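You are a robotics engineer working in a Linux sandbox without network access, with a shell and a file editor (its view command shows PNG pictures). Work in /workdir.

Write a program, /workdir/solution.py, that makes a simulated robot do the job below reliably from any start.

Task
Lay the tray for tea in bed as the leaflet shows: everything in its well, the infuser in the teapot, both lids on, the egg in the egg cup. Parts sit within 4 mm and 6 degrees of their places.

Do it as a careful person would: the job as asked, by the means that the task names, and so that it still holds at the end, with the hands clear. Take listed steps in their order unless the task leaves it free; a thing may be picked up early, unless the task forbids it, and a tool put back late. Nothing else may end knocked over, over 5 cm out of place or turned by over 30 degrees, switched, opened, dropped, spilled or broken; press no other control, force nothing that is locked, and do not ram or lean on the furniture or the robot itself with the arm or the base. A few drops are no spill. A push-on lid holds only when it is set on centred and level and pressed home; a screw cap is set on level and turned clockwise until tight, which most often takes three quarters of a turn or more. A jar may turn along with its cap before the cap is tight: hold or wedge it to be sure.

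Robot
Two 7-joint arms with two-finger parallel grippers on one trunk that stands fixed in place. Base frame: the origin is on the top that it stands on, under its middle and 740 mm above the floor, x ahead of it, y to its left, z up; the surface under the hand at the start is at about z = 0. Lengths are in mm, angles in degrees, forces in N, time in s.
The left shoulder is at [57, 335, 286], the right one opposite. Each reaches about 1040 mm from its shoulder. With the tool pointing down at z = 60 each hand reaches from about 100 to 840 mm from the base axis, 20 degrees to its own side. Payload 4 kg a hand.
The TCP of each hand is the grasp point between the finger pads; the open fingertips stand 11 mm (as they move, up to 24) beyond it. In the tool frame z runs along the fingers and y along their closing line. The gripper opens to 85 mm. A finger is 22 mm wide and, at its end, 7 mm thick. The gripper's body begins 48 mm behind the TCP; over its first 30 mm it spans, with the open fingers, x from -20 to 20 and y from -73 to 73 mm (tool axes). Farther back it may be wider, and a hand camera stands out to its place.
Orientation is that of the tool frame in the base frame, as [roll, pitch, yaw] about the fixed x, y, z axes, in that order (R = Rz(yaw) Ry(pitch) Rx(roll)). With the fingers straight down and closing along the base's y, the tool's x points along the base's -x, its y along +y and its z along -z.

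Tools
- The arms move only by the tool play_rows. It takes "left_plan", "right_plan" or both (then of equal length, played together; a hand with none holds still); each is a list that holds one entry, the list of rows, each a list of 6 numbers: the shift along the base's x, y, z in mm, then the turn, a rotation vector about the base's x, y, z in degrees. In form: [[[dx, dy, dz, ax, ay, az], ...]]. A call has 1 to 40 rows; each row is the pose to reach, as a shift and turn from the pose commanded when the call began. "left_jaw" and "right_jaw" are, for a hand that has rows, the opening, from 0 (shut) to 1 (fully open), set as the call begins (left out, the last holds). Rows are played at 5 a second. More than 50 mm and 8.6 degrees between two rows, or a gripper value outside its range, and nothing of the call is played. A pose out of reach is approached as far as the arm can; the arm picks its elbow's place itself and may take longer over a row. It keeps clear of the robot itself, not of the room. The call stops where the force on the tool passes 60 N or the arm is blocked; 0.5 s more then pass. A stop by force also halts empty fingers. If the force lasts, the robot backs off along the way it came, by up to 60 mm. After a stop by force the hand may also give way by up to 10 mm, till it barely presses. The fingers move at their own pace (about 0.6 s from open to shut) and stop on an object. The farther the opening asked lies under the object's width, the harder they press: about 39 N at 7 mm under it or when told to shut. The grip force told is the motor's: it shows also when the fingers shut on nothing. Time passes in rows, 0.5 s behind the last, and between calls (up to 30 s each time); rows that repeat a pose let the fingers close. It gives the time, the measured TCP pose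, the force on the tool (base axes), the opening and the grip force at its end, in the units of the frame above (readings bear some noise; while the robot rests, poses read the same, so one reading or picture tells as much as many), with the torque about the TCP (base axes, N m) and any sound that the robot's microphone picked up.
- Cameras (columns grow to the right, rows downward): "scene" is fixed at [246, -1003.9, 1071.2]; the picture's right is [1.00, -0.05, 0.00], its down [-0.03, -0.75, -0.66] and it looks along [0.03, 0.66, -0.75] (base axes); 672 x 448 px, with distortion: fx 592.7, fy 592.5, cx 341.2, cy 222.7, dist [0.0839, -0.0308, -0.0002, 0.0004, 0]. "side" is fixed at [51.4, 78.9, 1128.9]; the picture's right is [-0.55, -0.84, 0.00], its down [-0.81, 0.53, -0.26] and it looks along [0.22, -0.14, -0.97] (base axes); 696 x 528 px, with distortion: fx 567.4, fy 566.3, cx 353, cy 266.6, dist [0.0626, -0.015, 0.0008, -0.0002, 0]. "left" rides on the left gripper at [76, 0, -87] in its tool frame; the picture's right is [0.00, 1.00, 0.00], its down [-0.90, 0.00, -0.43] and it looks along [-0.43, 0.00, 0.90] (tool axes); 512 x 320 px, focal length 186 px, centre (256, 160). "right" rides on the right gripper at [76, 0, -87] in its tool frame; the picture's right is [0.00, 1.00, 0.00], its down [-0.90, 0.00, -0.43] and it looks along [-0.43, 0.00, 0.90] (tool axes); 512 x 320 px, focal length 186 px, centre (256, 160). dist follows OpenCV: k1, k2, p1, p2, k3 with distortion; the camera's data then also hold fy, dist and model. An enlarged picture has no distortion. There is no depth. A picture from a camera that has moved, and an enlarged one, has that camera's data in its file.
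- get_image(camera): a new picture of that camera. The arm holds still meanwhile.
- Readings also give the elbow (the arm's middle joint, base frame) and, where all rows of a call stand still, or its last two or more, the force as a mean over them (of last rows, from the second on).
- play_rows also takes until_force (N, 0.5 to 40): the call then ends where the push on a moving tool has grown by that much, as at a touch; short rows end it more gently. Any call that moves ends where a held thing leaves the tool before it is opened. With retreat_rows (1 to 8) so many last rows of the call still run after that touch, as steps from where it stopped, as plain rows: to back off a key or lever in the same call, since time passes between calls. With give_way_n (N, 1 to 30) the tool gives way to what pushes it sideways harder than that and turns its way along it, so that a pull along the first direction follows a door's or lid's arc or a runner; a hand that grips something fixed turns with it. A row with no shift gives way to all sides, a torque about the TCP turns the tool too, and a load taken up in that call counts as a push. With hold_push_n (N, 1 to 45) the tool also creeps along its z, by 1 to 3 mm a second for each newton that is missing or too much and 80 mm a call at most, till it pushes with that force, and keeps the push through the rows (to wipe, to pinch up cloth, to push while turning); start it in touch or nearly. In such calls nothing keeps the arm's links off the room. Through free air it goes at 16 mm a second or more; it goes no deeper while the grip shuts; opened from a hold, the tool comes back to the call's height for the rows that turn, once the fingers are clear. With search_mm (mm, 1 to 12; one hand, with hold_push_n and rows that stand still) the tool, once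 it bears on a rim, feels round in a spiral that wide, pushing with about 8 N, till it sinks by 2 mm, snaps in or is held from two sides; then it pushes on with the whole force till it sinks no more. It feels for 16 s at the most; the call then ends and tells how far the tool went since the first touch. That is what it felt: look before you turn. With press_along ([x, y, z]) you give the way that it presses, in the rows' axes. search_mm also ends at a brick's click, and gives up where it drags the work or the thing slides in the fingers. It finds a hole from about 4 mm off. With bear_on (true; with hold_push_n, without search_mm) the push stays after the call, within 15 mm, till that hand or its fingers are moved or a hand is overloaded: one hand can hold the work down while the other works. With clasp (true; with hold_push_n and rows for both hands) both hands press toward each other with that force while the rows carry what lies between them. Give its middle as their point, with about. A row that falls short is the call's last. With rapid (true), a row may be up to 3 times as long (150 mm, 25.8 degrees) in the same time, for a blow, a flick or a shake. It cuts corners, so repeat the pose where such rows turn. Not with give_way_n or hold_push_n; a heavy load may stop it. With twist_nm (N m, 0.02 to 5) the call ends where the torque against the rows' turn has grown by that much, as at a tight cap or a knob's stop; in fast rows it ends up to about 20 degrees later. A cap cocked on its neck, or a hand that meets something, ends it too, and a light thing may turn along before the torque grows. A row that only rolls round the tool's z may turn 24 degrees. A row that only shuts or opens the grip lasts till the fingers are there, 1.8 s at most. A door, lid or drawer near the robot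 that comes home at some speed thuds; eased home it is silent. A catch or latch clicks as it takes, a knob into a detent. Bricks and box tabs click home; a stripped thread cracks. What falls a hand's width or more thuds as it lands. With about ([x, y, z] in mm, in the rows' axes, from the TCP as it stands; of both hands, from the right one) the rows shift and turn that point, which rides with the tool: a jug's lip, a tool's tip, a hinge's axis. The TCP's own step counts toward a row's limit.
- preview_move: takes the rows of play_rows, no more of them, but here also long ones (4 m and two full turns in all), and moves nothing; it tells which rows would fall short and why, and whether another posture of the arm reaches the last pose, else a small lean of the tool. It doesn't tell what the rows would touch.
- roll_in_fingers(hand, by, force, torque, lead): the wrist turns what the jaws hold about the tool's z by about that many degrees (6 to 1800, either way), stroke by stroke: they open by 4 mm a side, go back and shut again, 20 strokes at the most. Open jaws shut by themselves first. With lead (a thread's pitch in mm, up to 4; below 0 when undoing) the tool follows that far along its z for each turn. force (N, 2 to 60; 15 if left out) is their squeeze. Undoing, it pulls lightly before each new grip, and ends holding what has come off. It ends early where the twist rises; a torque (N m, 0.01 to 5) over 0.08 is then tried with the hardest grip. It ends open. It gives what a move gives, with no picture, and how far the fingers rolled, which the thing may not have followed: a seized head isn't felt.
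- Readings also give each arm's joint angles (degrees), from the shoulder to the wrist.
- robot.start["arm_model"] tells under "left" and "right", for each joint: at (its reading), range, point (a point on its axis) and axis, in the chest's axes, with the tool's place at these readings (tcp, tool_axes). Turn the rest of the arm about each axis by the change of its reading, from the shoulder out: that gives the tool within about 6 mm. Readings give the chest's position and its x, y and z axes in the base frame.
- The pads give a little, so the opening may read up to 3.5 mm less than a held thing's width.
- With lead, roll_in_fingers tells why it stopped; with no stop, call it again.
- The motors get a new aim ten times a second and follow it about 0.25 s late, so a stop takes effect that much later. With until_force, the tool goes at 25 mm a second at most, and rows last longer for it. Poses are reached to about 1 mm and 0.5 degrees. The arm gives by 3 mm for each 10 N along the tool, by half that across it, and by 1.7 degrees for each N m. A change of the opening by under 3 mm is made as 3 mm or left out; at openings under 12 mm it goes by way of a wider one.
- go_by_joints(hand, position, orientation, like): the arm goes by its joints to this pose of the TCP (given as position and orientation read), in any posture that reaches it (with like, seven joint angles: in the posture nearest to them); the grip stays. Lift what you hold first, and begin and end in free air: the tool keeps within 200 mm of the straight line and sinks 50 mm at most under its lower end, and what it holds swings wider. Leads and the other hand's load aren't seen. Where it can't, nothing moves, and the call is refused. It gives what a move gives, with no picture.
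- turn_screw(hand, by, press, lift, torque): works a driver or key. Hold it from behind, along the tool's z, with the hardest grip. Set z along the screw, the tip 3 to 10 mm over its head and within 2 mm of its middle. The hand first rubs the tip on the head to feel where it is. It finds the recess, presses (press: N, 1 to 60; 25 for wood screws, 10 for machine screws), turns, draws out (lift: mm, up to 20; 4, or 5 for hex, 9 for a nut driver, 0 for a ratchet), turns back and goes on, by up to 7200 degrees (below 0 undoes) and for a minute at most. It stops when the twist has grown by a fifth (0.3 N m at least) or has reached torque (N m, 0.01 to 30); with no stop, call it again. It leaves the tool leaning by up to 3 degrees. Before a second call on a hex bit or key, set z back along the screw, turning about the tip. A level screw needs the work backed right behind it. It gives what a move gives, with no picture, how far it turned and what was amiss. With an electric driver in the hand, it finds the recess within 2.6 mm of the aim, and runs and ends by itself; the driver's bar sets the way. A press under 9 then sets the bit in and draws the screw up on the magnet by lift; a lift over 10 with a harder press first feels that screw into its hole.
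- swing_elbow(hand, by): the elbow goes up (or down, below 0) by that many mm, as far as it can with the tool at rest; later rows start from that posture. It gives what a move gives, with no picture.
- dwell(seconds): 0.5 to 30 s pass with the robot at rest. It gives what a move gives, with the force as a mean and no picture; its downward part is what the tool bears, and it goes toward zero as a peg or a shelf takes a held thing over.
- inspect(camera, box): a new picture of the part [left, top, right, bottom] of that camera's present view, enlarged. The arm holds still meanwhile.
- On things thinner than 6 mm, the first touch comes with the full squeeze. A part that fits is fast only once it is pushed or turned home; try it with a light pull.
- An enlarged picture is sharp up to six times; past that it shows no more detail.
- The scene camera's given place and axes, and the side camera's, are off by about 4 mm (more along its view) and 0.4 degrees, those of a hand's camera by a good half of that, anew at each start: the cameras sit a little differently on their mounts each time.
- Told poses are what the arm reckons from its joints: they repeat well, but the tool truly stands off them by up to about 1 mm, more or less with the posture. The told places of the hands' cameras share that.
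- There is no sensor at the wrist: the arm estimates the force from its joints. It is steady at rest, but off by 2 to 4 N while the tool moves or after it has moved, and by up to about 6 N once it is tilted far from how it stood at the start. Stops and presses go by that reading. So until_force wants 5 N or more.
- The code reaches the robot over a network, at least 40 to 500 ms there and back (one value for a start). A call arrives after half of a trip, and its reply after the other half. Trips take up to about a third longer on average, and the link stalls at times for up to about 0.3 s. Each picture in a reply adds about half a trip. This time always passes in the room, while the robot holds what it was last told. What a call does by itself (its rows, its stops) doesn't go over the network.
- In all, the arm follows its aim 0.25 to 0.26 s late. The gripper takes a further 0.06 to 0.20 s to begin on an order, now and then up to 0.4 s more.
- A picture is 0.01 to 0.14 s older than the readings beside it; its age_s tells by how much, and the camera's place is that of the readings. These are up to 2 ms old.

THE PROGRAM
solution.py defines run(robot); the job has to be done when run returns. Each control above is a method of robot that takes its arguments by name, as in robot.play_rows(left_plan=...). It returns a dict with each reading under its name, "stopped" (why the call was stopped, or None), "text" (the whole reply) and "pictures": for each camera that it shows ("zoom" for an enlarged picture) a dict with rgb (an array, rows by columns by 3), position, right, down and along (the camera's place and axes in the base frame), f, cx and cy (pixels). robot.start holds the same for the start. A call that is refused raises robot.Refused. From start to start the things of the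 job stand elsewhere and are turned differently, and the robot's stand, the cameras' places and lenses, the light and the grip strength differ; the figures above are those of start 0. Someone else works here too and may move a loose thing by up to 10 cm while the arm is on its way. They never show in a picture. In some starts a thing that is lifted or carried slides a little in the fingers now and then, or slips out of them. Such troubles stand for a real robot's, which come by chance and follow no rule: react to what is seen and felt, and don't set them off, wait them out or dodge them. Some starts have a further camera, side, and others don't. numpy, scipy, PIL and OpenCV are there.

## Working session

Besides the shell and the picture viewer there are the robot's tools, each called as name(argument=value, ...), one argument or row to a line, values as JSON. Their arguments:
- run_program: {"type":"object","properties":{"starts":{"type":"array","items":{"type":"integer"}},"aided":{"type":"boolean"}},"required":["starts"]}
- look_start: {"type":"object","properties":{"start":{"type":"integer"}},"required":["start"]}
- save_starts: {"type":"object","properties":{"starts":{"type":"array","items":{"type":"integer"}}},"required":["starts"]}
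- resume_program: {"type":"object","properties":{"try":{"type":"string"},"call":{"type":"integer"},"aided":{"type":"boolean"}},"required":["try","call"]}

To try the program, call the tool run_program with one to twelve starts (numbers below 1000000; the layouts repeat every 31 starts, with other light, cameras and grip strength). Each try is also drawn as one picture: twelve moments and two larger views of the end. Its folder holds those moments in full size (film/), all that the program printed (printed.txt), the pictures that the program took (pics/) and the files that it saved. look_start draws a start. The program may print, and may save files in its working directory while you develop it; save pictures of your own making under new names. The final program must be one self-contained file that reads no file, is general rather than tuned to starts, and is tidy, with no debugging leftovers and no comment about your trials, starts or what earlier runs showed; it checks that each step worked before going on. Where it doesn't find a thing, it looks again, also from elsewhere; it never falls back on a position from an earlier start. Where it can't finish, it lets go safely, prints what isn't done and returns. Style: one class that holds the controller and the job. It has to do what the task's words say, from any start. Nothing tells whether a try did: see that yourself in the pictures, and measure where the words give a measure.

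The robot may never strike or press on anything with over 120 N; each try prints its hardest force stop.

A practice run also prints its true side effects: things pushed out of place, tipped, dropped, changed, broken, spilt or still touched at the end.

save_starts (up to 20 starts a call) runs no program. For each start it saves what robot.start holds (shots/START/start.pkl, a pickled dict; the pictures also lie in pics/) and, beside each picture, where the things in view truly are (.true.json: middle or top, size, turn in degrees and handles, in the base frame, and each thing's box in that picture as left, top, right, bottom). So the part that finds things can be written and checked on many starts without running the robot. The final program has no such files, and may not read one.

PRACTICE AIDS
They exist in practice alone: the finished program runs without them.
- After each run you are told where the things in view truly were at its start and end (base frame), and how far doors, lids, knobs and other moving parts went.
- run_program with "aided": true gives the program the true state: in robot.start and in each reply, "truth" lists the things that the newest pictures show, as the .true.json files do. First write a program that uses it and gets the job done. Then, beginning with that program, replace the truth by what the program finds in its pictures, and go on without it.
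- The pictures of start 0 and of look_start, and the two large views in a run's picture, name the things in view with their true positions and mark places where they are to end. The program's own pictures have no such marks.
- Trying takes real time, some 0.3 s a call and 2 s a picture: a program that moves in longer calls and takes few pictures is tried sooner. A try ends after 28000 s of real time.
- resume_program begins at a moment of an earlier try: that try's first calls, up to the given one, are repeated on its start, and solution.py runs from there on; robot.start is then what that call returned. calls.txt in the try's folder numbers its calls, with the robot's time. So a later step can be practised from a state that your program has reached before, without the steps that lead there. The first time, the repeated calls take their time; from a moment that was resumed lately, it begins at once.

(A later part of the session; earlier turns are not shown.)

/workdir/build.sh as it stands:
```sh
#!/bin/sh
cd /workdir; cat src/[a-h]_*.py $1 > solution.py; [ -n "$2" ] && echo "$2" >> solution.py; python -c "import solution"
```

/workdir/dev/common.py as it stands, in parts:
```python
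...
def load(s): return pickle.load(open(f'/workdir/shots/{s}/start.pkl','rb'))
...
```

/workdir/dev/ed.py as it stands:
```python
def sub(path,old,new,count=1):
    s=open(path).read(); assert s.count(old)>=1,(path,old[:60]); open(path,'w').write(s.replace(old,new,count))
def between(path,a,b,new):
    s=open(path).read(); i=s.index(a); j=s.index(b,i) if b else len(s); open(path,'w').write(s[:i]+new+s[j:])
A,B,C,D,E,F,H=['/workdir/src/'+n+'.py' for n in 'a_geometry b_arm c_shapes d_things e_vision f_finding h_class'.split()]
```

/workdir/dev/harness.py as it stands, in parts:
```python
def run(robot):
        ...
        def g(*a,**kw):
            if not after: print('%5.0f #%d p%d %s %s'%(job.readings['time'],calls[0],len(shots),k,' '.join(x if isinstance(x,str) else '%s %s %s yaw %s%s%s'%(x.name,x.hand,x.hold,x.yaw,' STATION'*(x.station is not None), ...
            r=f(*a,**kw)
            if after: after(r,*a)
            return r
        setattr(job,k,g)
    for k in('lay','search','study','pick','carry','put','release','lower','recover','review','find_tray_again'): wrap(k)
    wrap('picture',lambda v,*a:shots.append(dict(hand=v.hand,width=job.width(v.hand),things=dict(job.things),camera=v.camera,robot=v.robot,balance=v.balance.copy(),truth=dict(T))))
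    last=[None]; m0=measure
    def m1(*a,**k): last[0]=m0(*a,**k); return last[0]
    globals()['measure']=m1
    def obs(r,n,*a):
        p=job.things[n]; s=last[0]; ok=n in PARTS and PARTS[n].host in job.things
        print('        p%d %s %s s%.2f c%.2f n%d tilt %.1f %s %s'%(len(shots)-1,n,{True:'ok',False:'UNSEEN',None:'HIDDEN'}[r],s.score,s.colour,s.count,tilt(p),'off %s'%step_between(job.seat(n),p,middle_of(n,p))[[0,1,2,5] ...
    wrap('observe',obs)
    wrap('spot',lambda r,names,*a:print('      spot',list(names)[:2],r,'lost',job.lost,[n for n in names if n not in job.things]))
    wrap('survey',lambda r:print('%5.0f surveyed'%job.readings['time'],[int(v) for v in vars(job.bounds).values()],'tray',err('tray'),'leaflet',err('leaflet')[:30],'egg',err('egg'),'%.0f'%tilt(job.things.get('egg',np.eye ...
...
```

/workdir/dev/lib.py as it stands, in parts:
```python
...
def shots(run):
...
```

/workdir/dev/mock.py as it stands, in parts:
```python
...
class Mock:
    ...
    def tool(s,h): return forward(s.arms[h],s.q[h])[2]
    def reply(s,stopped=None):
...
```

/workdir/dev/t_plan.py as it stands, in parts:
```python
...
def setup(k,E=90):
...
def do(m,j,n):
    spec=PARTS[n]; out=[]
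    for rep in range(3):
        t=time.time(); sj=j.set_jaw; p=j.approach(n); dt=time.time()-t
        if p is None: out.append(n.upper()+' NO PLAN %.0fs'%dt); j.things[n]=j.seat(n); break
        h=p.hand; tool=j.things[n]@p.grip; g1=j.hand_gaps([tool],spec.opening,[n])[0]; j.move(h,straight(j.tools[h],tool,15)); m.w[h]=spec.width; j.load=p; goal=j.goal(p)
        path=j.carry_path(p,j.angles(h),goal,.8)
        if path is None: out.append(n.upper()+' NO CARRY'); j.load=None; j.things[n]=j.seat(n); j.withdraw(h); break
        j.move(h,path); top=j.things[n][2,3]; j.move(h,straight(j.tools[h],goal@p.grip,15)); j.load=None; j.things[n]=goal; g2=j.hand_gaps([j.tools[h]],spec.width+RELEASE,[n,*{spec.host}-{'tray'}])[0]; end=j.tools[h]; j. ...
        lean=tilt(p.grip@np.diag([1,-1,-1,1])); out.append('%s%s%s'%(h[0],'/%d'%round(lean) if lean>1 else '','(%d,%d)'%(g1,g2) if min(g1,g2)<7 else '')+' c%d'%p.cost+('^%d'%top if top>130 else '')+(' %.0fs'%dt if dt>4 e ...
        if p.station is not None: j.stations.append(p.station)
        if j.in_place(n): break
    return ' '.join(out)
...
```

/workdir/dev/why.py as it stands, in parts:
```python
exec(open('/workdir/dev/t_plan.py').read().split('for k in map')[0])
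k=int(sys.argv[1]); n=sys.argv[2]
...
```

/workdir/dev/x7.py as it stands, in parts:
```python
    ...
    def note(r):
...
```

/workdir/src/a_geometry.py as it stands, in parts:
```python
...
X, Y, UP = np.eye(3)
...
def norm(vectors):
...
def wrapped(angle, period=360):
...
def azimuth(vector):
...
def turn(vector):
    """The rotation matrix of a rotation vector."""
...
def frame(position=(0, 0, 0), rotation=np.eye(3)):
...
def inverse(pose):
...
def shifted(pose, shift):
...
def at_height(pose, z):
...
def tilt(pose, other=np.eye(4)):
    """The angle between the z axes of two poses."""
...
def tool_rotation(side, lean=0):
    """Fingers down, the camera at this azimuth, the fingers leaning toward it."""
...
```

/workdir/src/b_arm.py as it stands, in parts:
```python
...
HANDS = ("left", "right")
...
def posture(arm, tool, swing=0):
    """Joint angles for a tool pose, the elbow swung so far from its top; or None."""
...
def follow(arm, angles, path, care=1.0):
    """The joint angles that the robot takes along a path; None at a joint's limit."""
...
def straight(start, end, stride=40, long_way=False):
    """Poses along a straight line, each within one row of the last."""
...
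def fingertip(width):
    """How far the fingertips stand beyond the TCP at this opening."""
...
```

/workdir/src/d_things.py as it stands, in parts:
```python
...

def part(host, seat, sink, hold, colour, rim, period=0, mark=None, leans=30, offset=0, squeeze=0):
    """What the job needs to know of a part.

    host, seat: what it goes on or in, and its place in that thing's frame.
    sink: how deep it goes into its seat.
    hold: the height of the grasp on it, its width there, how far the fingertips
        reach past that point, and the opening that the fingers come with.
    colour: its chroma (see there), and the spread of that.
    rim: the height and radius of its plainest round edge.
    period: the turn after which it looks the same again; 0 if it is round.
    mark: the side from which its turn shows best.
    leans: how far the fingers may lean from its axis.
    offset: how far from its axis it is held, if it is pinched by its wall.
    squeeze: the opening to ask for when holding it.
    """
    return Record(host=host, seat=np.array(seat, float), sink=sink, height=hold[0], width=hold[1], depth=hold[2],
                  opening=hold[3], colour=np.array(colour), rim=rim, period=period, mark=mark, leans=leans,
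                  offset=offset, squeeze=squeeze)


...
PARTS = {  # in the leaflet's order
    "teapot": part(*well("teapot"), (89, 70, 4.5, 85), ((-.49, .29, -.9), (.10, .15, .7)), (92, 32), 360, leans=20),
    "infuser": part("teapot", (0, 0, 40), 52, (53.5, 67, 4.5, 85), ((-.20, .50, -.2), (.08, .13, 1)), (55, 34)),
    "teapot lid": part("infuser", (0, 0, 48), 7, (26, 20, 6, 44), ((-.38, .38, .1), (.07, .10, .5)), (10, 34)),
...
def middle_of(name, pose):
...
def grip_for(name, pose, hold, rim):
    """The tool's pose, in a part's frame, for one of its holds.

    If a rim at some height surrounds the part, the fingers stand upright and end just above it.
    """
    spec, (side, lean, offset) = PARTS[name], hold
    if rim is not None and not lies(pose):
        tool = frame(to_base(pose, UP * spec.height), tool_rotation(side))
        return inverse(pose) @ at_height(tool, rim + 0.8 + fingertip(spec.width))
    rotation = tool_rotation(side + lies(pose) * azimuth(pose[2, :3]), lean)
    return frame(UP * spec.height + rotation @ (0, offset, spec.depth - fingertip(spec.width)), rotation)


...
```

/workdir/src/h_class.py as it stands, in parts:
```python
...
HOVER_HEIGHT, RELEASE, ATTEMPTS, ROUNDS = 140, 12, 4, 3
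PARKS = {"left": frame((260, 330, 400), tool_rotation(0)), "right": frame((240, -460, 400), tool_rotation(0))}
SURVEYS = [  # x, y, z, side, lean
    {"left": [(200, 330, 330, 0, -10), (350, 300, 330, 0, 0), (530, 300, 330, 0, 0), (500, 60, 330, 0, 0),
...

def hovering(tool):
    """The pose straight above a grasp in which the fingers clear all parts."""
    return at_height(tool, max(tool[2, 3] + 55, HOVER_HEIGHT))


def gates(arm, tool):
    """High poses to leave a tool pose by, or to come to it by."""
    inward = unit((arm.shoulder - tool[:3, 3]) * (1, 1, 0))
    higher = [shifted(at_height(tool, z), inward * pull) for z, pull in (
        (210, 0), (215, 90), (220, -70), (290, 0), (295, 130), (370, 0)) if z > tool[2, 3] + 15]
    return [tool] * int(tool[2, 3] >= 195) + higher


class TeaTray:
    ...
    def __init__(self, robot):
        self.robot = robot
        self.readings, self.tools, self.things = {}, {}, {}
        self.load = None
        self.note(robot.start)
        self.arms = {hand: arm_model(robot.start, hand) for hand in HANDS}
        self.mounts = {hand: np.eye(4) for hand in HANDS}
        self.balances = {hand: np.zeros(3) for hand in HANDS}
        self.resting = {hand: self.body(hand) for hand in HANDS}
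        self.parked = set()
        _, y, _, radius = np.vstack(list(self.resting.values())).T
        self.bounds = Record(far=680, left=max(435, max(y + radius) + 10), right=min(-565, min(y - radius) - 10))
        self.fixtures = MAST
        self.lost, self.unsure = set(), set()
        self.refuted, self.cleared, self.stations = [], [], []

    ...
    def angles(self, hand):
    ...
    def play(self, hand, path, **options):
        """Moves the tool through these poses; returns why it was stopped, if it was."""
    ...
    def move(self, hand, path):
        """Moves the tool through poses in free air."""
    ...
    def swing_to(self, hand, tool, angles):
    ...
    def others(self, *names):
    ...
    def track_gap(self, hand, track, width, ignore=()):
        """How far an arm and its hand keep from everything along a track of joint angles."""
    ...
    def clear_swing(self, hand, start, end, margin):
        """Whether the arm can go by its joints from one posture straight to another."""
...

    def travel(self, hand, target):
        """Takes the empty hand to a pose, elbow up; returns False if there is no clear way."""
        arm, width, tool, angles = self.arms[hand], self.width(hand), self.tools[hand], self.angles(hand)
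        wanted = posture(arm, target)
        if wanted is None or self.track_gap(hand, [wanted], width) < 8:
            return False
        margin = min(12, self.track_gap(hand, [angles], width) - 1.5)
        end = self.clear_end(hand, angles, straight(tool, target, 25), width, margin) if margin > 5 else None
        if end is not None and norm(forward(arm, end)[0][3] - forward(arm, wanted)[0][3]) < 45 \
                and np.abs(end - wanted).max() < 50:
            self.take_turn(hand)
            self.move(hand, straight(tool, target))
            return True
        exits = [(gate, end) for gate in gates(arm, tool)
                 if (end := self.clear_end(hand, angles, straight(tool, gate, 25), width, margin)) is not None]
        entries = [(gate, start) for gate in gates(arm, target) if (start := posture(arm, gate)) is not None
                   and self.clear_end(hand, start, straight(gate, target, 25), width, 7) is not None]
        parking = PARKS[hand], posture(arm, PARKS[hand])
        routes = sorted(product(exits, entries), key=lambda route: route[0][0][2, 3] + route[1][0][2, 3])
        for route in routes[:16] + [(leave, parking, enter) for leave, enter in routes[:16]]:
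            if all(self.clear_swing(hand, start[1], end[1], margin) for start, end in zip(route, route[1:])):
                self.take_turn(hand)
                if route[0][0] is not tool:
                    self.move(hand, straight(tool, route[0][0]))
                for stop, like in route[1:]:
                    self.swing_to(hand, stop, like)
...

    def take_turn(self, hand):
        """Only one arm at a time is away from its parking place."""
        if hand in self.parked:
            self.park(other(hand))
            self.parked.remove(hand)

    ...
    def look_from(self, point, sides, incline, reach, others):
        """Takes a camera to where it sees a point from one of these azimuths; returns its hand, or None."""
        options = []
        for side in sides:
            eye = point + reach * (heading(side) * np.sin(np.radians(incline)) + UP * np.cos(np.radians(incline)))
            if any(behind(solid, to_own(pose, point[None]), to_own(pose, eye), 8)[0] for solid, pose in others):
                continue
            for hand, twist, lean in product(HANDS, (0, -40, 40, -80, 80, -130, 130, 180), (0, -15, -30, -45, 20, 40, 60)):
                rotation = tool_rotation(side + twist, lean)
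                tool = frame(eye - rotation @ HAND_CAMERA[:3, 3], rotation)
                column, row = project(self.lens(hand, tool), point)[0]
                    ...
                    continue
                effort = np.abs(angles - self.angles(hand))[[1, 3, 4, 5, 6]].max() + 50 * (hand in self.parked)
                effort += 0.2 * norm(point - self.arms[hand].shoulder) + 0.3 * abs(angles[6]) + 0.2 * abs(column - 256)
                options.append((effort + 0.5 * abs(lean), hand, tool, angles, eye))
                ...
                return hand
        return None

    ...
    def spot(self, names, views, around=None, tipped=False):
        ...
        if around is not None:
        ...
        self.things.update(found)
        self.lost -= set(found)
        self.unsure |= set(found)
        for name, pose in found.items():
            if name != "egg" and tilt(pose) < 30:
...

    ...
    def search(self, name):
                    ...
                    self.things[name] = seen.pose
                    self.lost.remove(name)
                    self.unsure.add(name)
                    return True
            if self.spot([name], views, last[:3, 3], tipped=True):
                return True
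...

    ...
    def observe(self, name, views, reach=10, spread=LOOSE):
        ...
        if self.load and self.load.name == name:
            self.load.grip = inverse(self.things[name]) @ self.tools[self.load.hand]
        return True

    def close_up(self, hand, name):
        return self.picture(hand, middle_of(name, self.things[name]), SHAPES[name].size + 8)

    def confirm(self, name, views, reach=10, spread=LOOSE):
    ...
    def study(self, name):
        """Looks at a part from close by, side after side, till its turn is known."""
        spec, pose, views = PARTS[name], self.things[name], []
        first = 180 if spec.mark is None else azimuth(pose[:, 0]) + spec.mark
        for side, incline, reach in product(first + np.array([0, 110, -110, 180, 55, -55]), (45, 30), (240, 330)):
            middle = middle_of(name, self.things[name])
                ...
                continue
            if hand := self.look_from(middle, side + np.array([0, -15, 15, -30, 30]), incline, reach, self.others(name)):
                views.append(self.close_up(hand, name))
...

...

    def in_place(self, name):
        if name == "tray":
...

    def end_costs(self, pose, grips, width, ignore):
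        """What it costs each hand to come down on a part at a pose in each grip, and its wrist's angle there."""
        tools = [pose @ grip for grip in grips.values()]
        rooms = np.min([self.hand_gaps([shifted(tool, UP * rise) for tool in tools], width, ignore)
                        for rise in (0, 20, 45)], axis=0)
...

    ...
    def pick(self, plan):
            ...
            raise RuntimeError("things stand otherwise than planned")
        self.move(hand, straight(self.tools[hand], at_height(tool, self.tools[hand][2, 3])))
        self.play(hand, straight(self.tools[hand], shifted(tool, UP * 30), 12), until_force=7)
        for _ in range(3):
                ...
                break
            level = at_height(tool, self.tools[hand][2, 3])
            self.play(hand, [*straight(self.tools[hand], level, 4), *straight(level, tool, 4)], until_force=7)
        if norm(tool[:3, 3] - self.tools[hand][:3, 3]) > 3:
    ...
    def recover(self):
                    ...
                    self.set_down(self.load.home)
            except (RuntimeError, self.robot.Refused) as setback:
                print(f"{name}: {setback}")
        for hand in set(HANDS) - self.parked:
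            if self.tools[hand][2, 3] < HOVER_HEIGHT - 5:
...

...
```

```bash
cd /workdir && tail -c 9000 runs/017_start13/log.txt
```

```text
thing left the tool; the commanded pose is now the measured one
 1435 #722 p283 recover 
      jaw right 0 0.0 16.2 lean 0
 1436 #723 p283 search teapot
        p285 teapot ok s0.49 c0.64 n1080 tilt 0.6 [ 375.4 -386.7    8.7] ERR [-0.   0.4  0.7] yaw -0.5 ttilt 0 
      spot ['teapot'] True lost set() []
 1459 #732 p286 pick teapot right (45, 0, 0) yaw 0
        p287 teapot ok s0.50 c0.62 n358 tilt 0.4 [ 374.6 -386.7    7.4] ERR [-0.6  0.6 -0.6] yaw -0.5 ttilt 0 
        p288 teapot ok s0.52 c0.60 n338 tilt 0.3 [ 374.3 -386.5    8. ] ERR [-0.8  0.7 -0. ] yaw -0.5 ttilt 0 
        p289 teapot ok s0.51 c0.58 n315 tilt 0.6 [ 374.5 -386.4    8.7] ERR [-0.5  1.1  0.6] yaw -0.5 ttilt 0 
        p290 teapot ok s0.53 c0.58 n315 tilt 0.5 [ 374.7 -386.5    8.6] ERR [-0.4  1.   0.6] yaw -0.4 ttilt 0 
      jaw right 0 69.4 23.5 lean 1
 1473 #742 p291 carry 
      ! #743 stopped in row 3 (right hand): the held thing left the tool; the commanded pose is now the 
teapot: the right arm was stopped: stopped in row 3 (right hand): the held thing left the tool; the commanded pose is now the measured one
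 1475 #743 p291 recover 
      jaw right 0 0.0 19.3 lean 1
 1476 #744 p291 search teapot
        p293 teapot ok s0.47 c0.65 n1077 tilt 0.6 [ 376.3 -386.3    8.5] ERR [-0.2 -0.4  0.5] yaw 0.2 ttilt 0 
      spot ['teapot'] True lost set() []
 1499 #753 p294 pick teapot right (45, 0, 0) yaw 0
        p295 teapot ok s0.50 c0.63 n359 tilt 0.4 [ 375.3 -386.4    7.9] ERR [-0.9 -0.2 -0.1] yaw 0.2 ttilt 0 
        p296 teapot ok s0.50 c0.61 n337 tilt 0.2 [ 375.2 -386.1    8.2] ERR [-0.9  0.   0.2] yaw 0.2 ttilt 0 
        p297 teapot ok s0.53 c0.57 n314 tilt 0.7 [ 375.2 -386.3    8.7] ERR [-0.6  0.2  0.7] yaw -0.0 ttilt 0 
        p298 teapot ok s0.53 c0.56 n310 tilt 0.4 [ 375.4 -386.     8.7] ERR [-0.6  0.3  0.7] yaw 0.1 ttilt 0 
      jaw right 0 69.8 24.0 lean 1
 1513 #763 p299 carry 
      ! #764 stopped in row 3 (right hand): the held thing left the tool; the commanded pose is now the 
teapot: the right arm was stopped: stopped in row 3 (right hand): the held thing left the tool; the commanded pose is now the measured one
 1515 #764 p299 recover 
      jaw right 0 0.0 17.7 lean 1
 1516 #765 p299 search teapot
        p301 teapot ok s0.47 c0.66 n1080 tilt 0.6 [ 376.1 -386.6    8.7] ERR [0.7 0.4 0.7] yaw -0.1 ttilt 0 
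      spot ['teapot'] True lost set() []
 1526 #772 p302 lay teapot
 1538 #774 p302 pick teapot right (60, 0, 0) yaw 0
        p303 teapot ok s0.48 c0.62 n358 tilt 0.4 [ 375.  -386.3    8. ] ERR [-0.3  0.9  0. ] yaw 0.0 ttilt 0 
        p304 teapot ok s0.51 c0.65 n342 tilt 0.4 [ 375.1 -386.4    8.5] ERR [-0.1  0.8  0.5] yaw -0.1 ttilt 0 
        p305 teapot ok s0.53 c0.60 n315 tilt 0.5 [ 375.3 -386.4    8.7] ERR [-0.   0.8  0.7] yaw 0.1 ttilt 0 
      jaw right 0 69.0 23.8 lean 0
 1549 #782 p306 carry 
      ! #783 stopped in row 3 (right hand): the held thing left the tool; the commanded pose is now the 
teapot: the right arm was stopped: stopped in row 3 (right hand): the held thing left the tool; the commanded pose is now the measured one
 1551 #783 p306 recover 
      jaw right 0 0.0 19.4 lean 0
 1552 #784 p306 search teapot
        p308 teapot ok s0.46 c0.66 n1072 tilt 0.7 [ 375.7 -385.4    8.2] ERR [-0.9  0.5  0.2] yaw 0.4 ttilt 0 
      spot ['teapot'] True lost set() []
 1570 #792 p309 pick teapot right (45, 0, 0) yaw 0
        p310 teapot ok s0.49 c0.62 n362 tilt 0.4 [ 375.  -385.8    7.9] ERR [-1.3  0.5 -0.1] yaw 0.4 ttilt 0 
        p311 teapot ok s0.48 c0.61 n339 tilt 0.5 [ 375.1 -385.8    8.1] ERR [-1.2  0.5  0.1] yaw 0.4 ttilt 0 
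        p312 teapot ok s0.53 c0.57 n313 tilt 0.5 [ 375.2 -385.7    8.6] ERR [-0.9  0.7  0.6] yaw 0.5 ttilt 0 
      jaw right 0 69.8 23.7 lean 0
 1581 #800 p313 carry 
      ! #801 stopped in row 3 (right hand): the held thing left the tool; the commanded pose is now the 
teapot: the right arm was stopped: stopped in row 3 (right hand): the held thing left the tool; the commanded pose is now the measured one
 1583 #801 p313 recover 
      jaw right 0 0.0 19.4 lean 0
 1584 #802 p313 search teapot
        p315 teapot ok s0.48 c0.65 n1083 tilt 0.7 [ 375.5 -385.4    8.5] ERR [ 0.  -0.4  0.5] yaw 0.3 ttilt 0 
      spot ['teapot'] True lost set() []
 1607 #811 p316 pick teapot right (45, 0, 0) yaw 0
        p317 teapot ok s0.48 c0.58 n360 tilt 0.4 [ 374.5 -385.4    8. ] ERR [-0.8 -0.2 -0. ] yaw 0.3 ttilt 0 
        p318 teapot ok s0.48 c0.61 n339 tilt 0.3 [ 374.1 -385.5    8. ] ERR [-0.9 -0.3  0. ] yaw 0.2 ttilt 0 
        p319 teapot ok s0.53 c0.55 n312 tilt 0.2 [ 374.3 -384.9    8.5] ERR [-0.8  0.2  0.5] yaw 0.3 ttilt 0 
      jaw right 0 69.8 24.1 lean 0
 1618 #819 p320 carry 
      ! #820 stopped in row 3 (right hand): the held thing left the tool; the commanded pose is now the 
teapot: the right arm was stopped: stopped in row 3 (right hand): the held thing left the tool; the commanded pose is now the measured one
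 1620 #820 p320 recover 
      jaw right 0 0.0 19.2 lean 0
 1621 #821 p320 search teapot
        p322 teapot ok s0.49 c0.65 n1080 tilt 0.7 [ 374.5 -386.     8.9] ERR [-0.1  0.1  0.9] yaw 0.2 ttilt 0 
      spot ['teapot'] True lost set() []
 1644 #830 p323 pick teapot right (45, 0, 0) yaw 0
        p324 teapot ok s0.50 c0.63 n358 tilt 0.5 [ 373.3 -385.9    7.8] ERR [-0.9  0.3 -0.2] yaw 0.2 ttilt 0 
        p325 teapot ok s0.48 c0.64 n337 tilt 0.3 [ 373.1 -385.9    8.1] ERR [-1.1  0.3  0.1] yaw 0.2 ttilt 0 
        p326 teapot ok s0.52 c0.55 n314 tilt 0.2 [ 373.3 -385.5    8.4] ERR [-0.7  0.7  0.4] yaw 0.1 ttilt 0 
      jaw right 0 69.8 23.6 lean 0
 1655 #838 p327 carry 
      ! #839 stopped in row 3 (right hand): the held thing left the tool; the commanded pose is now the 
teapot: the right arm was stopped: stopped in row 3 (right hand): the held thing left the tool; the commanded pose is now the measured one
 1657 #839 p327 recover 
      jaw right 0 0.0 17.1 lean 0
 1658 #840 p327 search teapot
        p329 teapot ok s0.47 c0.64 n1081 tilt 0.6 [ 373.3 -386.1    8.4] ERR [-0.2 -0.1  0.4] yaw 0.0 ttilt 0 
      spot ['teapot'] True lost set() []
 1670 #847 p330 lay sugar pot
 1670 #847 p330 study sugar pot
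sugar pot: it can't be seen well enough
 1670 #847 p330 recover 
 1670 #847 p330 study sugar pot
sugar pot: it can't be seen well enough
 1670 #847 p330 recover 
 1670 #847 p330 study sugar pot
sugar pot: it can't be seen well enough
 1670 #847 p330 recover 
 1670 #847 p330 study sugar pot
sugar pot: it can't be seen well enough
 1670 #847 p330 recover 
 1670 #847 p330 study sugar pot
sugar pot: it can't be seen well enough
 1670 #847 p330 recover 
 1670 #847 p330 lay sugar pot
 1670 #847 p330 study sugar pot
sugar pot: it can't be seen well enough
 1670 #847 p330 recover 
 1670 #847 p330 study sugar pot
sugar pot: it can't be seen well enough
 1670 #847 p330 recover 
 1670 #847 p330 study sugar pot
sugar pot: it can't be seen well enough
 1670 #847 p330 recover 
 1670 #847 p330 study sugar pot
sugar pot: it can't be seen well enough
 1670 #847 p330 recover 
 1670 #847 p330 study sugar pot
sugar pot: it can't be seen well enough
 1670 #847 p330 recover 
 1670 #847 p330 lay egg cup
 1670 #847 p330 study egg cup
egg cup: it can't be seen well enough
 1670 #847 p330 recover 
 1670 #847 p330 study egg cup
egg cup: it can't be seen well enough
 1670 #847 p330 recover 
 1670 #847 p330 study egg cup
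egg cup: it can't be seen well enough
 1670 #847 p330 recover 
 1670 #847 p330 study egg cup
egg cup: it can't be seen well enough
 1670 #847 p330 recover 
 1670 #847 p330 study egg cup
egg cup: it can't be seen well enough
 1670 #847 p330 recover 
 1670 #847 p330 lay egg cup
 1670 #847 p330 study egg cup
egg cup: it can't be seen well enough
 1670 #847 p330 recover 
 1670 #847 p330 study egg cup
egg cup: it can't be seen well enough
 1670 #847 p330 recover 
 1670 #847 p330 study egg cup
egg cup: it can't be seen well enough
 1670 #847 p330 recover 
 1670 #847 p330 study egg cup
egg cup: it can't be seen well enough
 1670 #847 p330 recover 
 1670 #847 p330 study egg cup
egg cup: it can't be seen well enough
 1670 #847 p330 recover 
 1670 #847 p330 review 
        p332 milk jug ok s0.47 c0.75 n670 tilt 2.3 off [ 0.2 -0.6  3.6  1.4] ERR [0.2 0.3 3.3] yaw 0.3 ttilt 0 
        p332 timer ok s0.48 c0.67 n393 tilt 1.3 off [ 0.6 -2.4  1.2  8.6] ERR [-0.4 -0.7  0.5] yaw 7.5 ttilt 0 
        p332 egg cup ok s0.48 c0.07 n331 tilt 1.9 off [ 2.1  1.2 -0.3 74.8] ERR [ 1.   0.1 -1.5] yaw -0.0 ttilt 0 
        p332 egg ok s0.77 c0.59 n125 tilt 2.1 off [ -0.1  -0.1   0.7 134.6] ERR [-0.5 -0.2 -0.3] yaw -0.0 ttilt 0 
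        p332 cup ok s0.63 c0.60 n602 tilt 0.6 off [-0.1 -1.2  1.6  0.7] ERR [-0.6 -0.3  1.3] yaw 0.6 ttilt 0 
Not in place: teapot, infuser, teapot lid, sugar pot, milk jug, sugar lid, timer
end 1690.8 cpu 270
TRUE teapot 333.3/123/0 BAD, infuser 594.9/-0/0 BAD, teapot lid 465.8/0/0 BAD, sugar pot 1.0/-1/0, milk jug 1.0/1/0, sugar lid 0.5/0/0, timer 1.0/1/0, egg cup 1.1/-0/0, egg 1.0/-0/0, cup 0.5/0/0
```

```bash
cd /workdir && grep -n "no clear way" runs/017_start13/log.txt | head -3; n=$(grep -n "no clear way" runs/017_start13/log.txt | head -1 | cut -d: -f1); sed -n "$((n-22)),$((n+12))p" runs/017_start13/log.txt | cut -c1-200; echo; grep -n "study\|review" runs/017_start13/log.txt | head -40; head -c 600 runs/017_start13/calls.txt
```

```text
218:egg: the right arm has no clear way back
222:egg: the right arm has no clear way back
226:egg: the right arm has no clear way back
        p127 timer ok s0.49 c0.53 n160 tilt 0.3 off [-0.2  0.5 14.6  1.4] ERR [-0.4  0.   1.2] yaw -0.8 ttilt 0 
      ! #319 stopped in row 9 (right hand): the force on the tool changed by as much as was asked; the  
        p128 timer ok s0.51 c0.52 n144 tilt 0.3 off [-0.1 -0.3  0.7 -0.3] ERR [-0.2  0.3  0.5] yaw -1.5 ttilt 0 
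  634 #320 p129 release 
        p129 timer ok s0.55 c0.65 n152 tilt 0.1 off [-0.  -0.2  1.4 -0.9] ERR [-0.1  0.4  1.1] yaw -2.1 ttilt 0 
  638 #323 p130 lay egg cup
  644 #325 p130 pick egg cup right (60, 0, 0) yaw 75
        p131 egg cup ok s0.64 c0.60 n210 tilt 0.4 [317.6 129.5   7.5] ERR [-0.4 -0.4 -1. ] yaw 0.0 ttilt 0 
        p132 egg cup ok s0.62 c0.51 n213 tilt 0.4 [317.8 129.5   7.6] ERR [-0.2 -0.3 -0.9] yaw 0.0 ttilt 0 
        p133 egg cup ok s0.62 c0.53 n212 tilt 0.4 [317.4 129.7   7.7] ERR [-0.6 -0.2 -0.8] yaw -0.0 ttilt 0 
      jaw right 0 51.9 23.6 lean 1
  655 #333 p134 carry 
  659 #334 p134 put 
        p135 egg cup ok s0.64 c0.45 n205 tilt 0.4 off [ 0.4  0.2 48.7 75.1] ERR [-0.7  0.2 -0. ] yaw -0.0 ttilt 0 
        p137 egg cup ok s0.67 c0.49 n205 tilt 0.2 off [-0.  -0.6 14.3 75.1] ERR [ 0.3 -0.6 -0.3] yaw -0.0 ttilt 0 
      ! #340 stopped in row 9 (right hand): the force on the tool changed by as much as was asked; the  
        p138 egg cup ok s0.67 c0.51 n187 tilt 0.1 off [-0.4  0.7  0.8 74.8] ERR [ 0.3  0.8 -0. ] yaw 0.0 ttilt 0 
  666 #341 p139 release 
        p139 egg cup ok s0.68 c0.55 n190 tilt 0.2 off [-0.2  0.8  0.8 74.8] ERR [ 0.4 -0.3  0. ] yaw 0.0 ttilt 0 
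  671 #344 p140 lay egg
  671 #344 p140 study egg
        p140 egg ok s0.88 c0.73 n71 tilt 101.0 [350.6 319.   24.8] ERR [-2.  -1.5  0.6] yaw 0.0 ttilt 98 ?
egg: the right arm has no clear way back
  680 #348 p141 recover 
  680 #348 p141 study egg
        p141 egg ok s0.88 c0.73 n76 tilt 101.3 [350.  318.8  25. ] ERR [-2.5 -1.7  0.7] yaw -0.0 ttilt 98 ?
egg: the right arm has no clear way back
  682 #350 p142 recover 
  682 #350 p142 study egg
        p142 egg ok s0.88 c0.73 n77 tilt 101.5 [350.3 318.8  25.1] ERR [-2.1 -1.7  0.8] yaw -0.0 ttilt 98 ?
egg: the right arm has no clear way back
  684 #352 p143 recover 
  684 #352 p143 study egg
        p143 egg ok s0.87 c0.72 n77 tilt 101.4 [350.2 319.   25. ] ERR [-2.2 -1.6  0.7] yaw 0.0 ttilt 98 ?
egg: the right arm has no clear way back

120:  394 #185 p70 study sugar pot
138:  467 #219 p84 study sugar pot
186:  592 #295 p119 study timer
216:  671 #344 p140 study egg
220:  680 #348 p141 study egg
224:  682 #350 p142 study egg
228:  684 #352 p143 study egg
232:  686 #354 p144 study egg
237:  688 #356 p145 study egg
241:  690 #358 p146 study egg
245:  692 #360 p147 study egg
249:  694 #362 p148 study egg
253:  696 #364 p149 study egg
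275:  701 #367 p150 review 
392: 1020 #534 p213 study egg
406: 1092 #561 p221 study egg
425: 1170 #590 p230 study egg
446: 1253 #626 p245 study egg
482: 1366 #686 p269 study sugar pot
485: 1366 #686 p269 study sugar pot
488: 1366 #686 p269 study sugar pot
491: 1366 #686 p269 study sugar pot
495: 1366 #686 p269 study sugar pot
498: 1366 #686 p269 study sugar pot
501: 1366 #686 p269 study sugar pot
504: 1366 #686 p269 study sugar pot
507: 1366 #686 p269 study sugar pot
510: 1366 #686 p269 review 
625: 1670 #847 p330 study sugar pot
628: 1670 #847 p330 study sugar pot
631: 1670 #847 p330 study sugar pot
634: 1670 #847 p330 study sugar pot
637: 1670 #847 p330 study sugar pot
641: 1670 #847 p330 study sugar pot
644: 1670 #847 p330 study sugar pot
647: 1670 #847 p330 study sugar pot
650: 1670 #847 p330 study sugar pot
653: 1670 #847 p330 study sugar pot
657: 1670 #847 p330 study egg cup
660: 1670 #847 p330 study egg cup
1 2.5 s play_rows
2 5.0 s play_rows
3 9.6 s play_rows
4 14.5 s go_by_joints
5 16.2 s play_rows
6 16.6 s inspect
7 18.6 s play_rows
8 19.0 s inspect
9 21.4 s play_rows
10 21.8 s inspect
11 25.2 s play_rows
12 25.6 s inspect
13 29.2 s play_rows
14 29.6 s inspect
15 32.6 s play_rows
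16 33.0 s inspect
17 43.5 s go_by_joints
18 43.9 s inspect
19 51.4 s go_by_joints
20 53.0 s play_rows
21 53.4 s inspect
22 55.7 s play_rows
23 56.2 s inspect
24 58.4 s play_rows
25 58.8 s inspect
26 61.2 s play_rows
27 61.6 s inspect
28 64.8 s play_rows
29 65.2 s inspect
30 68.1 s go_by_joints
31 68.6 s inspect
32 78.
```

```bash
cd /workdir && cat dev/lib.py
```

```text
import sys,glob,json,time,os
sys.path.insert(0,'/workdir/dev')
from common import load,truth,pic,sheet
for _f in sorted(glob.glob('/workdir/src/[a-g]_*.py')): exec(compile(open(_f).read(),_f,'exec'))
np.set_printoptions(precision=2,suppress=True,linewidth=170)
NAMES={'teapot':'small green teapot','infuser':'steel infuser','teapot lid':'green teapot lid','sugar pot':'white sugar pot','milk jug':'white milk jug','sugar lid':'white sugar lid','timer':'red sand timer','egg cup':'blue egg cup','egg':'boiled egg','cup':'yellow cup','tray':'bamboo bed tray','leaflet':'tea tray leaflet'}
OFF={'milk jug':9,'cup':14.5}
def true_pose(T,n):
    t=T[NAMES[n]]; return standing(t['centre'],t['yaw'])@frame((0,-OFF.get(n,0),-t['size'][2]/2))
def mkview(path,width=None,err=np.eye(4)):
    p=pic(path); R=np.stack([p['right'],p['down'],p['along']],1); u,_,v=np.linalg.svd(R); cam=frame(p['position'],u@v)
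    tool=cam@inverse(HAND_CAMERA)
    return Record(image=np.float32(p['rgb']),camera=cam@err,told=cam,f=p['f'],centre=np.array([p['cx'],p['cy']])-.5,robot=placed(tool,hand_balls(85. if width is None else width))+(0,0,0,1.5),tool=tool,path=path)
def overlay(view,items,others=(),k=2,crop=None,part='all',gain=1):
    im=cv2.resize(np.uint8(np.clip(view.image[:,:,::-1]*gain,0,255)),None,fx=k,fy=k,interpolation=cv2.INTER_CUBIC); allp=[]
    for i,(solid,pose) in enumerate(items):
        L=outline(solid,to_own(pose,view.camera[:3,3]),part); P=to_base(pose,L[:,:3]); P=P[unhidden(view,P,list(others)+items[:i]+items[i+1:])]
        for u in (project(view,P)[0]+.5)*k-.5: cv2.circle(im,tuple(np.int32(u*16)),int(9*k/2),(255,0,255),-1,cv2.LINE_AA,4); allp.append(u)
    if crop and allp:
        a=np.int32(np.maximum(np.min(allp,0)-crop,0)); b=np.int32(np.max(allp,0)+crop); im=im[a[1]:b[1],a[0]:b[0]]
    return im
def survey(run):
    d=json.load(open(run+'/shots.json')); fs=sorted(glob.glob(run+'/pics/*zoom.png')); V=[]
    for f,s in zip(fs,d['shots']):
        v=mkview(f[:-4]); v.hand=s['hand']; v.tool=np.array(s['tool']); V.append(v)
    return V,d['truth']
RUNS=sorted(glob.glob('/workdir/runs/009_*')+glob.glob('/workdir/runs/010_*'),key=lambda r:int(r.split('start')[1]))
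def adj(pose,about):
    "maps a step in pose's own axes (about its origin) to a base step about a point"
    R=pose[:3,:3]; d=about-pose[:3,3]; K=np.array([[0,d[2],-d[1]],[-d[2],0,d[0]],[d[1],-d[0],0]])
    return np.block([[R,K@R*np.pi/180],[np.zeros((3,3)),R]])
def own(step): return frame(step[:3],turn(step[3:]))
def orbit(run):
    d=json.load(open(run+'/shots.json')); fs=sorted(glob.glob(run+'/pics/*zoom.png')); V=[]; assert len(fs)==len(d['shots']),(len(fs),len(d['shots']))
    for f,s in zip(fs,d['shots']):
        v=mkview(f[:-4],s['width'],np.array(d['mounts'][s['hand']])); v.hand=s['hand']; v.tag=s['tag']; V.append(v)
    return V,{n:np.array(p) for n,p in d['things'].items()},d['truth']
import pickle
def shots(run):
    "views of a harness run (lazy)"
    run=glob.glob('/workdir/runs/%s*'%run)[0] if not os.path.isdir(run) else run
    S=pickle.load(open(run+'/shots.pkl','rb')); fs=sorted(glob.glob(run+'/pics/*zoom.png'),key=lambda f:int(os.path.basename(f).split('_')[0]))
    def get(i):
        s=S[i]; v=mkview(fs[i][:-4],s['width']); v.camera=s['camera']; v.robot=s['robot']; v.balance=s['balance']; v.hand=s['hand']; v.things=s['things']; v.truth=s['truth']; return v
    return get,min(len(S),len(fs))
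```

```bash
cd /workdir && cat > /tmp/p.py <<'E'
import os; os.environ['LIB']='1'
exec(open('/workdir/dev/t_plan.py').read())
get,N=shots('017_start13')
m,j,W=setup(13)
for i in (139,140,141):
    v=get(i); print(i,v.hand,v.tool[:3,3],azimuth(v.tool[:,0]),180-tilt(v.tool),posture(j.arms[v.hand],v.tool))
v=get(141); j.things.update(v.things); h='right'
q=posture(j.arms[h],v.tool); m.q[h]=q; m.w[h]=63; j.note(m.reply()); j.parked={'left'}
print('gap',j.track_gap(h,[q],63), j.bounds)
arm=j.arms[h]; tool=j.tools[h]
print(j.travel(h,PARKS[h]))
for g in gates(arm,tool):
    tr=follow(arm,q,straight(tool,g,25)); print(g[:3,3],None if not tr else j.track_gap(h,tr,63))
E
python /tmp/p.py; grep -n "^34[4-9] " runs/017_start13/calls.txt; sed -n 2p runs/017_start13/log.txt; grep surveyed runs/017_start13/log.txt
```

```text
139 right [247.65 -85.51 140.08] 44.54982421437812 0.4607679727569689 [ 52.74  15.2   -0.   125.26   0.36  39.93  -8.46]
140 right [304.68 320.92 183.02] -149.7068713680981 45.34674302323285 [84.24 43.86 -0.   83.06 61.63 40.84 81.51]
141 right [301.66 320.28 180.79] -149.94796090301077 44.884406438154656 [84.58 44.17 -0.   82.49 60.51 41.68 82.09]
gap 21.001748901089854 namespace(far=np.int64(735), left=np.int64(485), right=np.int64(-715))
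False
[300.47 320.3  210.  ] 19.16197281417304
[269.26 235.89 215.  ] 28.011574671881462
[324.75 385.96 220.  ] 4.6204553595675435
[300.47 320.3  290.  ] -13.507426067665937
[255.39 198.37 295.  ] 25.307187525335436
[300.47 320.3  370.  ] -40.72607025368154
344:344 671.2 s inspect
345:345 673.0 s play_rows
346:346 678.9 s go_by_joints
347:347 680.1 s play_rows
348:348 680.6 s inspect
349:349 682.1 s play_rows
        p13 sugar pot ok s0.61 c0.86 n410 tilt 8.9 [ 160.4 -407.1    5.9] ERR [ 0.6 -0.5  1.6] yaw 168.9 ttilt 9 ?
   79 surveyed [740, 484, -716] tray ERR [ 0.2 -0.7 -0. ] yaw -0.1 ttilt 0 leaflet ERR [0.1 0.3 0.1] yaw -0.4 tti egg ERR [1.2 0.3 1.4] yaw 0.0 ttilt 98 100 [670.0, 415.0, 53.0]
```

```bash
cd /workdir && cp -r src /tmp/src_v2 && cat > /tmp/e.py <<'E'
exec(open('/workdir/dev/ed.py').read())
# teapot: slanted wall pinch
sub(D,'leans=30, offset=0, squeeze=0):','leans=30, offset=0, slant=0, squeeze=0):')
sub(D,'''    offset: how far from its axis it is held, if it is pinched by its wall.
''','''    offset, slant: if it is pinched by its wall, how far from its axis that
        is, and by how much the wall flares out below.
''')
sub(D,'offset=offset, squeeze=squeeze)','offset=offset, slant=slant, squeeze=squeeze)')
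sub(D,'''(89, 70, 4.5, 85), ((-.49, .29, -.9), (.10, .15, .7)), (92, 32), 360, leans=20),''','''(83, 7.4, 15, 22), ((-.49, .29, -.9), (.10, .15, .7)), (92, 32), 360,
                   leans=0, offset=34.8, slant=27),''')
sub(D,'(53.5, 67, 4.5, 85)','(53.5, 67, 3.2, 85)')
sub(D,'''    return frame(UP * spec.height + rotation @ (0, offset, spec.depth - fingertip(spec.width)), rotation)''',
'''    return (frame(UP * spec.height, rotation) @ frame(Y * offset, turn(X * -spec.slant * np.sign(offset)))
            @ frame(UP * (spec.depth - fingertip(spec.width))))''')
between(H,'def hovering(tool):','def gates(','''def backed(tool, z):
    """The tool, drawn back from a grasp along the faces of its fingers till it is at this height."""
    way = UP - tool[:3, 1] * tool[2, 1]
    return shifted(tool, way / way[2] * (z - tool[2, 3]))


def hovering(tool):
    """The pose above a grasp in which the fingers clear all parts."""
    return backed(tool, max(tool[2, 3] + 55, HOVER_HEIGHT))


''')
sub(H,'[shifted(tool, UP * rise) for tool in tools], width, ignore)','[backed(tool, tool[2, 3] + rise) for tool in tools], width, ignore)')
sub(H,'''straight(self.tools[hand], at_height(tool, self.tools[hand][2, 3])))
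        self.play(hand, straight(self.tools[hand], shifted(tool, UP * 30), 12), until_force=7)''','''straight(self.tools[hand], backed(tool, self.tools[hand][2, 3])))
        self.play(hand, straight(self.tools[hand], backed(tool, tool[2, 3] + 30), 12), until_force=7)''')
sub(H,'''            level = at_height(tool, self.tools[hand][2, 3])
            self.play(hand, [*straight''','''            level = backed(tool, self.tools[hand][2, 3])
            self.play(hand, [*straight''')
# routes
sub(H,'''SURVEYS = [''','''WAYPOINTS = {hand: [PARKS[hand]] + [frame((x, sign * y, z), tool_rotation(0))
                                    for z, x, y in product((330, 450), (450, 300), (50, 250))]
             for hand, sign in zip(HANDS, (1, -1))}
SURVEYS = [''')
between(H,'''        parking = PARKS[hand], posture''','''    def take_turn''','''        route = entries and self.swings(hand, exits, entries, margin)
        if route:
            self.take_turn(hand)
            if route[0][0] is not tool:
                self.move(hand, straight(tool, route[0][0]))
            for stop, like in route[1:]:
                self.swing_to(hand, stop, like)
            if route[-1][0] is not target:
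                self.move(hand, straight(self.tools[hand], target))
        return bool(route)

''')
sub(H,'''    def travel(self, hand, target):''','''    def swings(self, hand, exits, entries, margin):
        """The fewest stops, each a pose and its joint angles, that lead from an exit to an entry; or None."""
        routes = [[leave] for leave in exits]
        stops = [(pose, angles) for pose in WAYPOINTS[hand] if (angles := posture(self.arms[hand], pose)) is not None]
        while routes:
            for route, enter in sorted(product(routes, entries), key=lambda pair: pair[0][0][0][2, 3] + pair[1][0][2, 3]):
                if self.clear_swing(hand, route[-1][1], enter[1], margin):
                    return route + [enter]
            onward = [next((route + [stop] for route in routes if self.clear_swing(hand, route[-1][1], stop[1], margin)),
                           None) for stop in stops]
            routes, stops = list(filter(None, onward)), [stop for stop, route in zip(stops, onward) if not route]
        return None

    def travel(self, hand, target):''')
sub(H,'''                effort += 0.2 * norm(point - self.arms[hand].shoulder) + 0.3 * abs(angles[6]) + 0.2 * abs(column - 256)''',
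'''                effort += (norm(point - self.arms[hand].shoulder) / 50) ** 2 + 0.3 * abs(angles[6]) + 0.2 * abs(column - 256)''')
# laid
sub(H,'self.lost, self.unsure = set(), set()','self.lost, self.unsure, self.laid = set(), set(), set()')
between(H,'    def in_place(self, name):','    def end_costs','''    def sits(self, name):
        """Whether a part was last measured on its seat. One that has passed before is given more play."""
        spec = PARTS[name]
        if spec.host not in self.things:
            return False
        pose, seat = self.things[name], self.seat(name)
        miss = middle_of(name, pose) - middle_of(name, seat)
        twist = wrapped(azimuth(pose[:, 0]) - azimuth(seat[:, 0]), spec.period) if spec.period else 0
        errors = np.array([norm(miss[:2]), abs(miss[2]), tilt(pose), abs(twist)])
        return bool(np.all(errors < (TOLERANCES_AGAIN if name in self.laid else TOLERANCES)))

    def in_place(self, name):
        return name == "tray" or (name in self.laid - self.lost and self.in_place(PARTS[name].host))

''')
sub(H,'''PARKS = {''','''TOLERANCES, TOLERANCES_AGAIN = (2.8, 3.5, 4, 3.5), (3.8, 4.5, 5, 5)  # aside, in height, tilted, turned
PARKS = {''')
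sub(H,'''            self.load.grip = inverse(self.things[name]) @ self.tools[self.load.hand]
        return True''','''            self.load.grip = inverse(self.things[name]) @ self.tools[self.load.hand]
        elif name in PARTS and self.sits(name):
            self.laid.add(name)
        else:
            self.laid.discard(name)
        return True''')
sub(H,'''        self.lost -= set(found)
''','''        self.lost -= set(found)
        self.laid -= set(found)
''')
sub(H,'''                    self.lost.remove(name)
                    self.unsure.add(name)
''','''                    self.lost.remove(name)
                    self.laid.discard(name)
                    self.unsure.add(name)
''')
sub(H,'''        spec, pose, views = PARTS[name], self.things[name], []
        first = 180''','''        spec, pose, views = PARTS[name], self.things[name], []
        apart = [(solid, at) for solid, at in self.others(name) if norm((at - pose)[:2, 3]) > 12]
        first = 180''')
sub(H,'incline, reach, self.others(name)):','incline, reach, apart):')
sub(H,'''            except (RuntimeError, self.robot.Refused) as setback:
                print(f"{name}: {setback}")
        for hand''','''            except Exception as setback:
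                print(f"{name}: {setback}")
        for hand''')
sub(H,'except (RuntimeError, self.robot.Refused) as setback:','except Exception as setback:',9)
sub('/workdir/dev/harness.py',"    last=[None];","""    r0=job.recover
    def r1():
        if not isinstance(sys.exc_info()[1],(RuntimeError,robot.Refused)): traceback.print_exc(file=sys.stdout); print('CRASH',file=out)
        r0()
    job.recover=r1
    last=[None];""")
t='/workdir/dev/t_plan.py'
sub(t,"j.things[n]=goal; g2","j.things[n]=goal; j.laid|={n} if j.sits(n) else set(); g2")
sub(t,"j.things[n]=j.seat(n)","j.things[n]=j.seat(n); j.laid.add(n)",9)
E
python /tmp/e.py && ./build.sh && python /tmp/p.py | tail -8; nproc; (for ks in "0 1 2 3 4 5 6 7" "8 9 10 11 12 13 14 15" "16 17 18 19 20 21 22 23" "24 25 26 27 28 29 30"; do ONLY=teapot OMP_NUM_THREADS=1 python dev/t_plan.py $ks & done; wait) | sort -n
```

```text
gap 21.001748901089854 namespace(far=np.int64(735), left=np.int64(485), right=np.int64(-715))
True
[300.47 320.3  210.  ] 19.16197281417304
[269.26 235.89 215.  ] 28.011574671881462
[324.75 385.96 220.  ] 4.6204553595675435
[300.47 320.3  290.  ] -13.507426067665937
[255.39 198.37 295.  ] 25.307187525335436
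[300.47 320.3  370.  ] -40.72607025368154
2
0 90 r/27 c31 | t 30 cpu 1
1 90 r/27 c31 | t 31 cpu 1
2 90 r/27 c31 | t 30 cpu 1
3 90 r/27 c31 | t 33 cpu 1
4 90 r/27 c31 | t 29 cpu 1
5 90 r/27 c30 | t 28 cpu 1
6 90 r/27 c30 | t 31 cpu 1
7 90 r/27 c29 | t 31 cpu 0
8 90 r/27 c29 | t 35 cpu 1
9 90 r/27 c31 | t 29 cpu 1
10 90 r/27 c32 | t 30 cpu 1
11 90 r/27 c30 | t 31 cpu 1
12 90 r/27 c29 | t 31 cpu 1
13 90 r/27 c29 | t 27 cpu 1
14 90 r/27 c31 | t 26 cpu 1
15 90 r/27 c31 | t 29 cpu 1
16 90 r/27 c31 | t 27 cpu 1
17 90 r/27 c32 | t 34 cpu 1
18 90 r/27 c31 | t 31 cpu 1
19 90 r/27 c31 | t 29 cpu 1
20 90 r/27 c31 | t 32 cpu 1
21 90 r/27 c30 egg absent | t 29 cpu 1
22 90 r/27 c32 | t 31 cpu 1
23 90 r/27 c31 | t 30 cpu 0
24 90 r/27 c30 | t 28 cpu 0
25 90 r/27 c32 | t 32 cpu 1
26 90 r/27 c30 | t 29 cpu 1
27 90 r/27 c31 | t 30 cpu 1
28 90 r/27 c29 | t 28 cpu 1
29 90 r/27 c31 | t 32 cpu 1
30 90 r/27 c31 | t 29 cpu 1
```

```bash
cd /workdir && ./build.sh dev/harness.py
```

```text
(no output)
```

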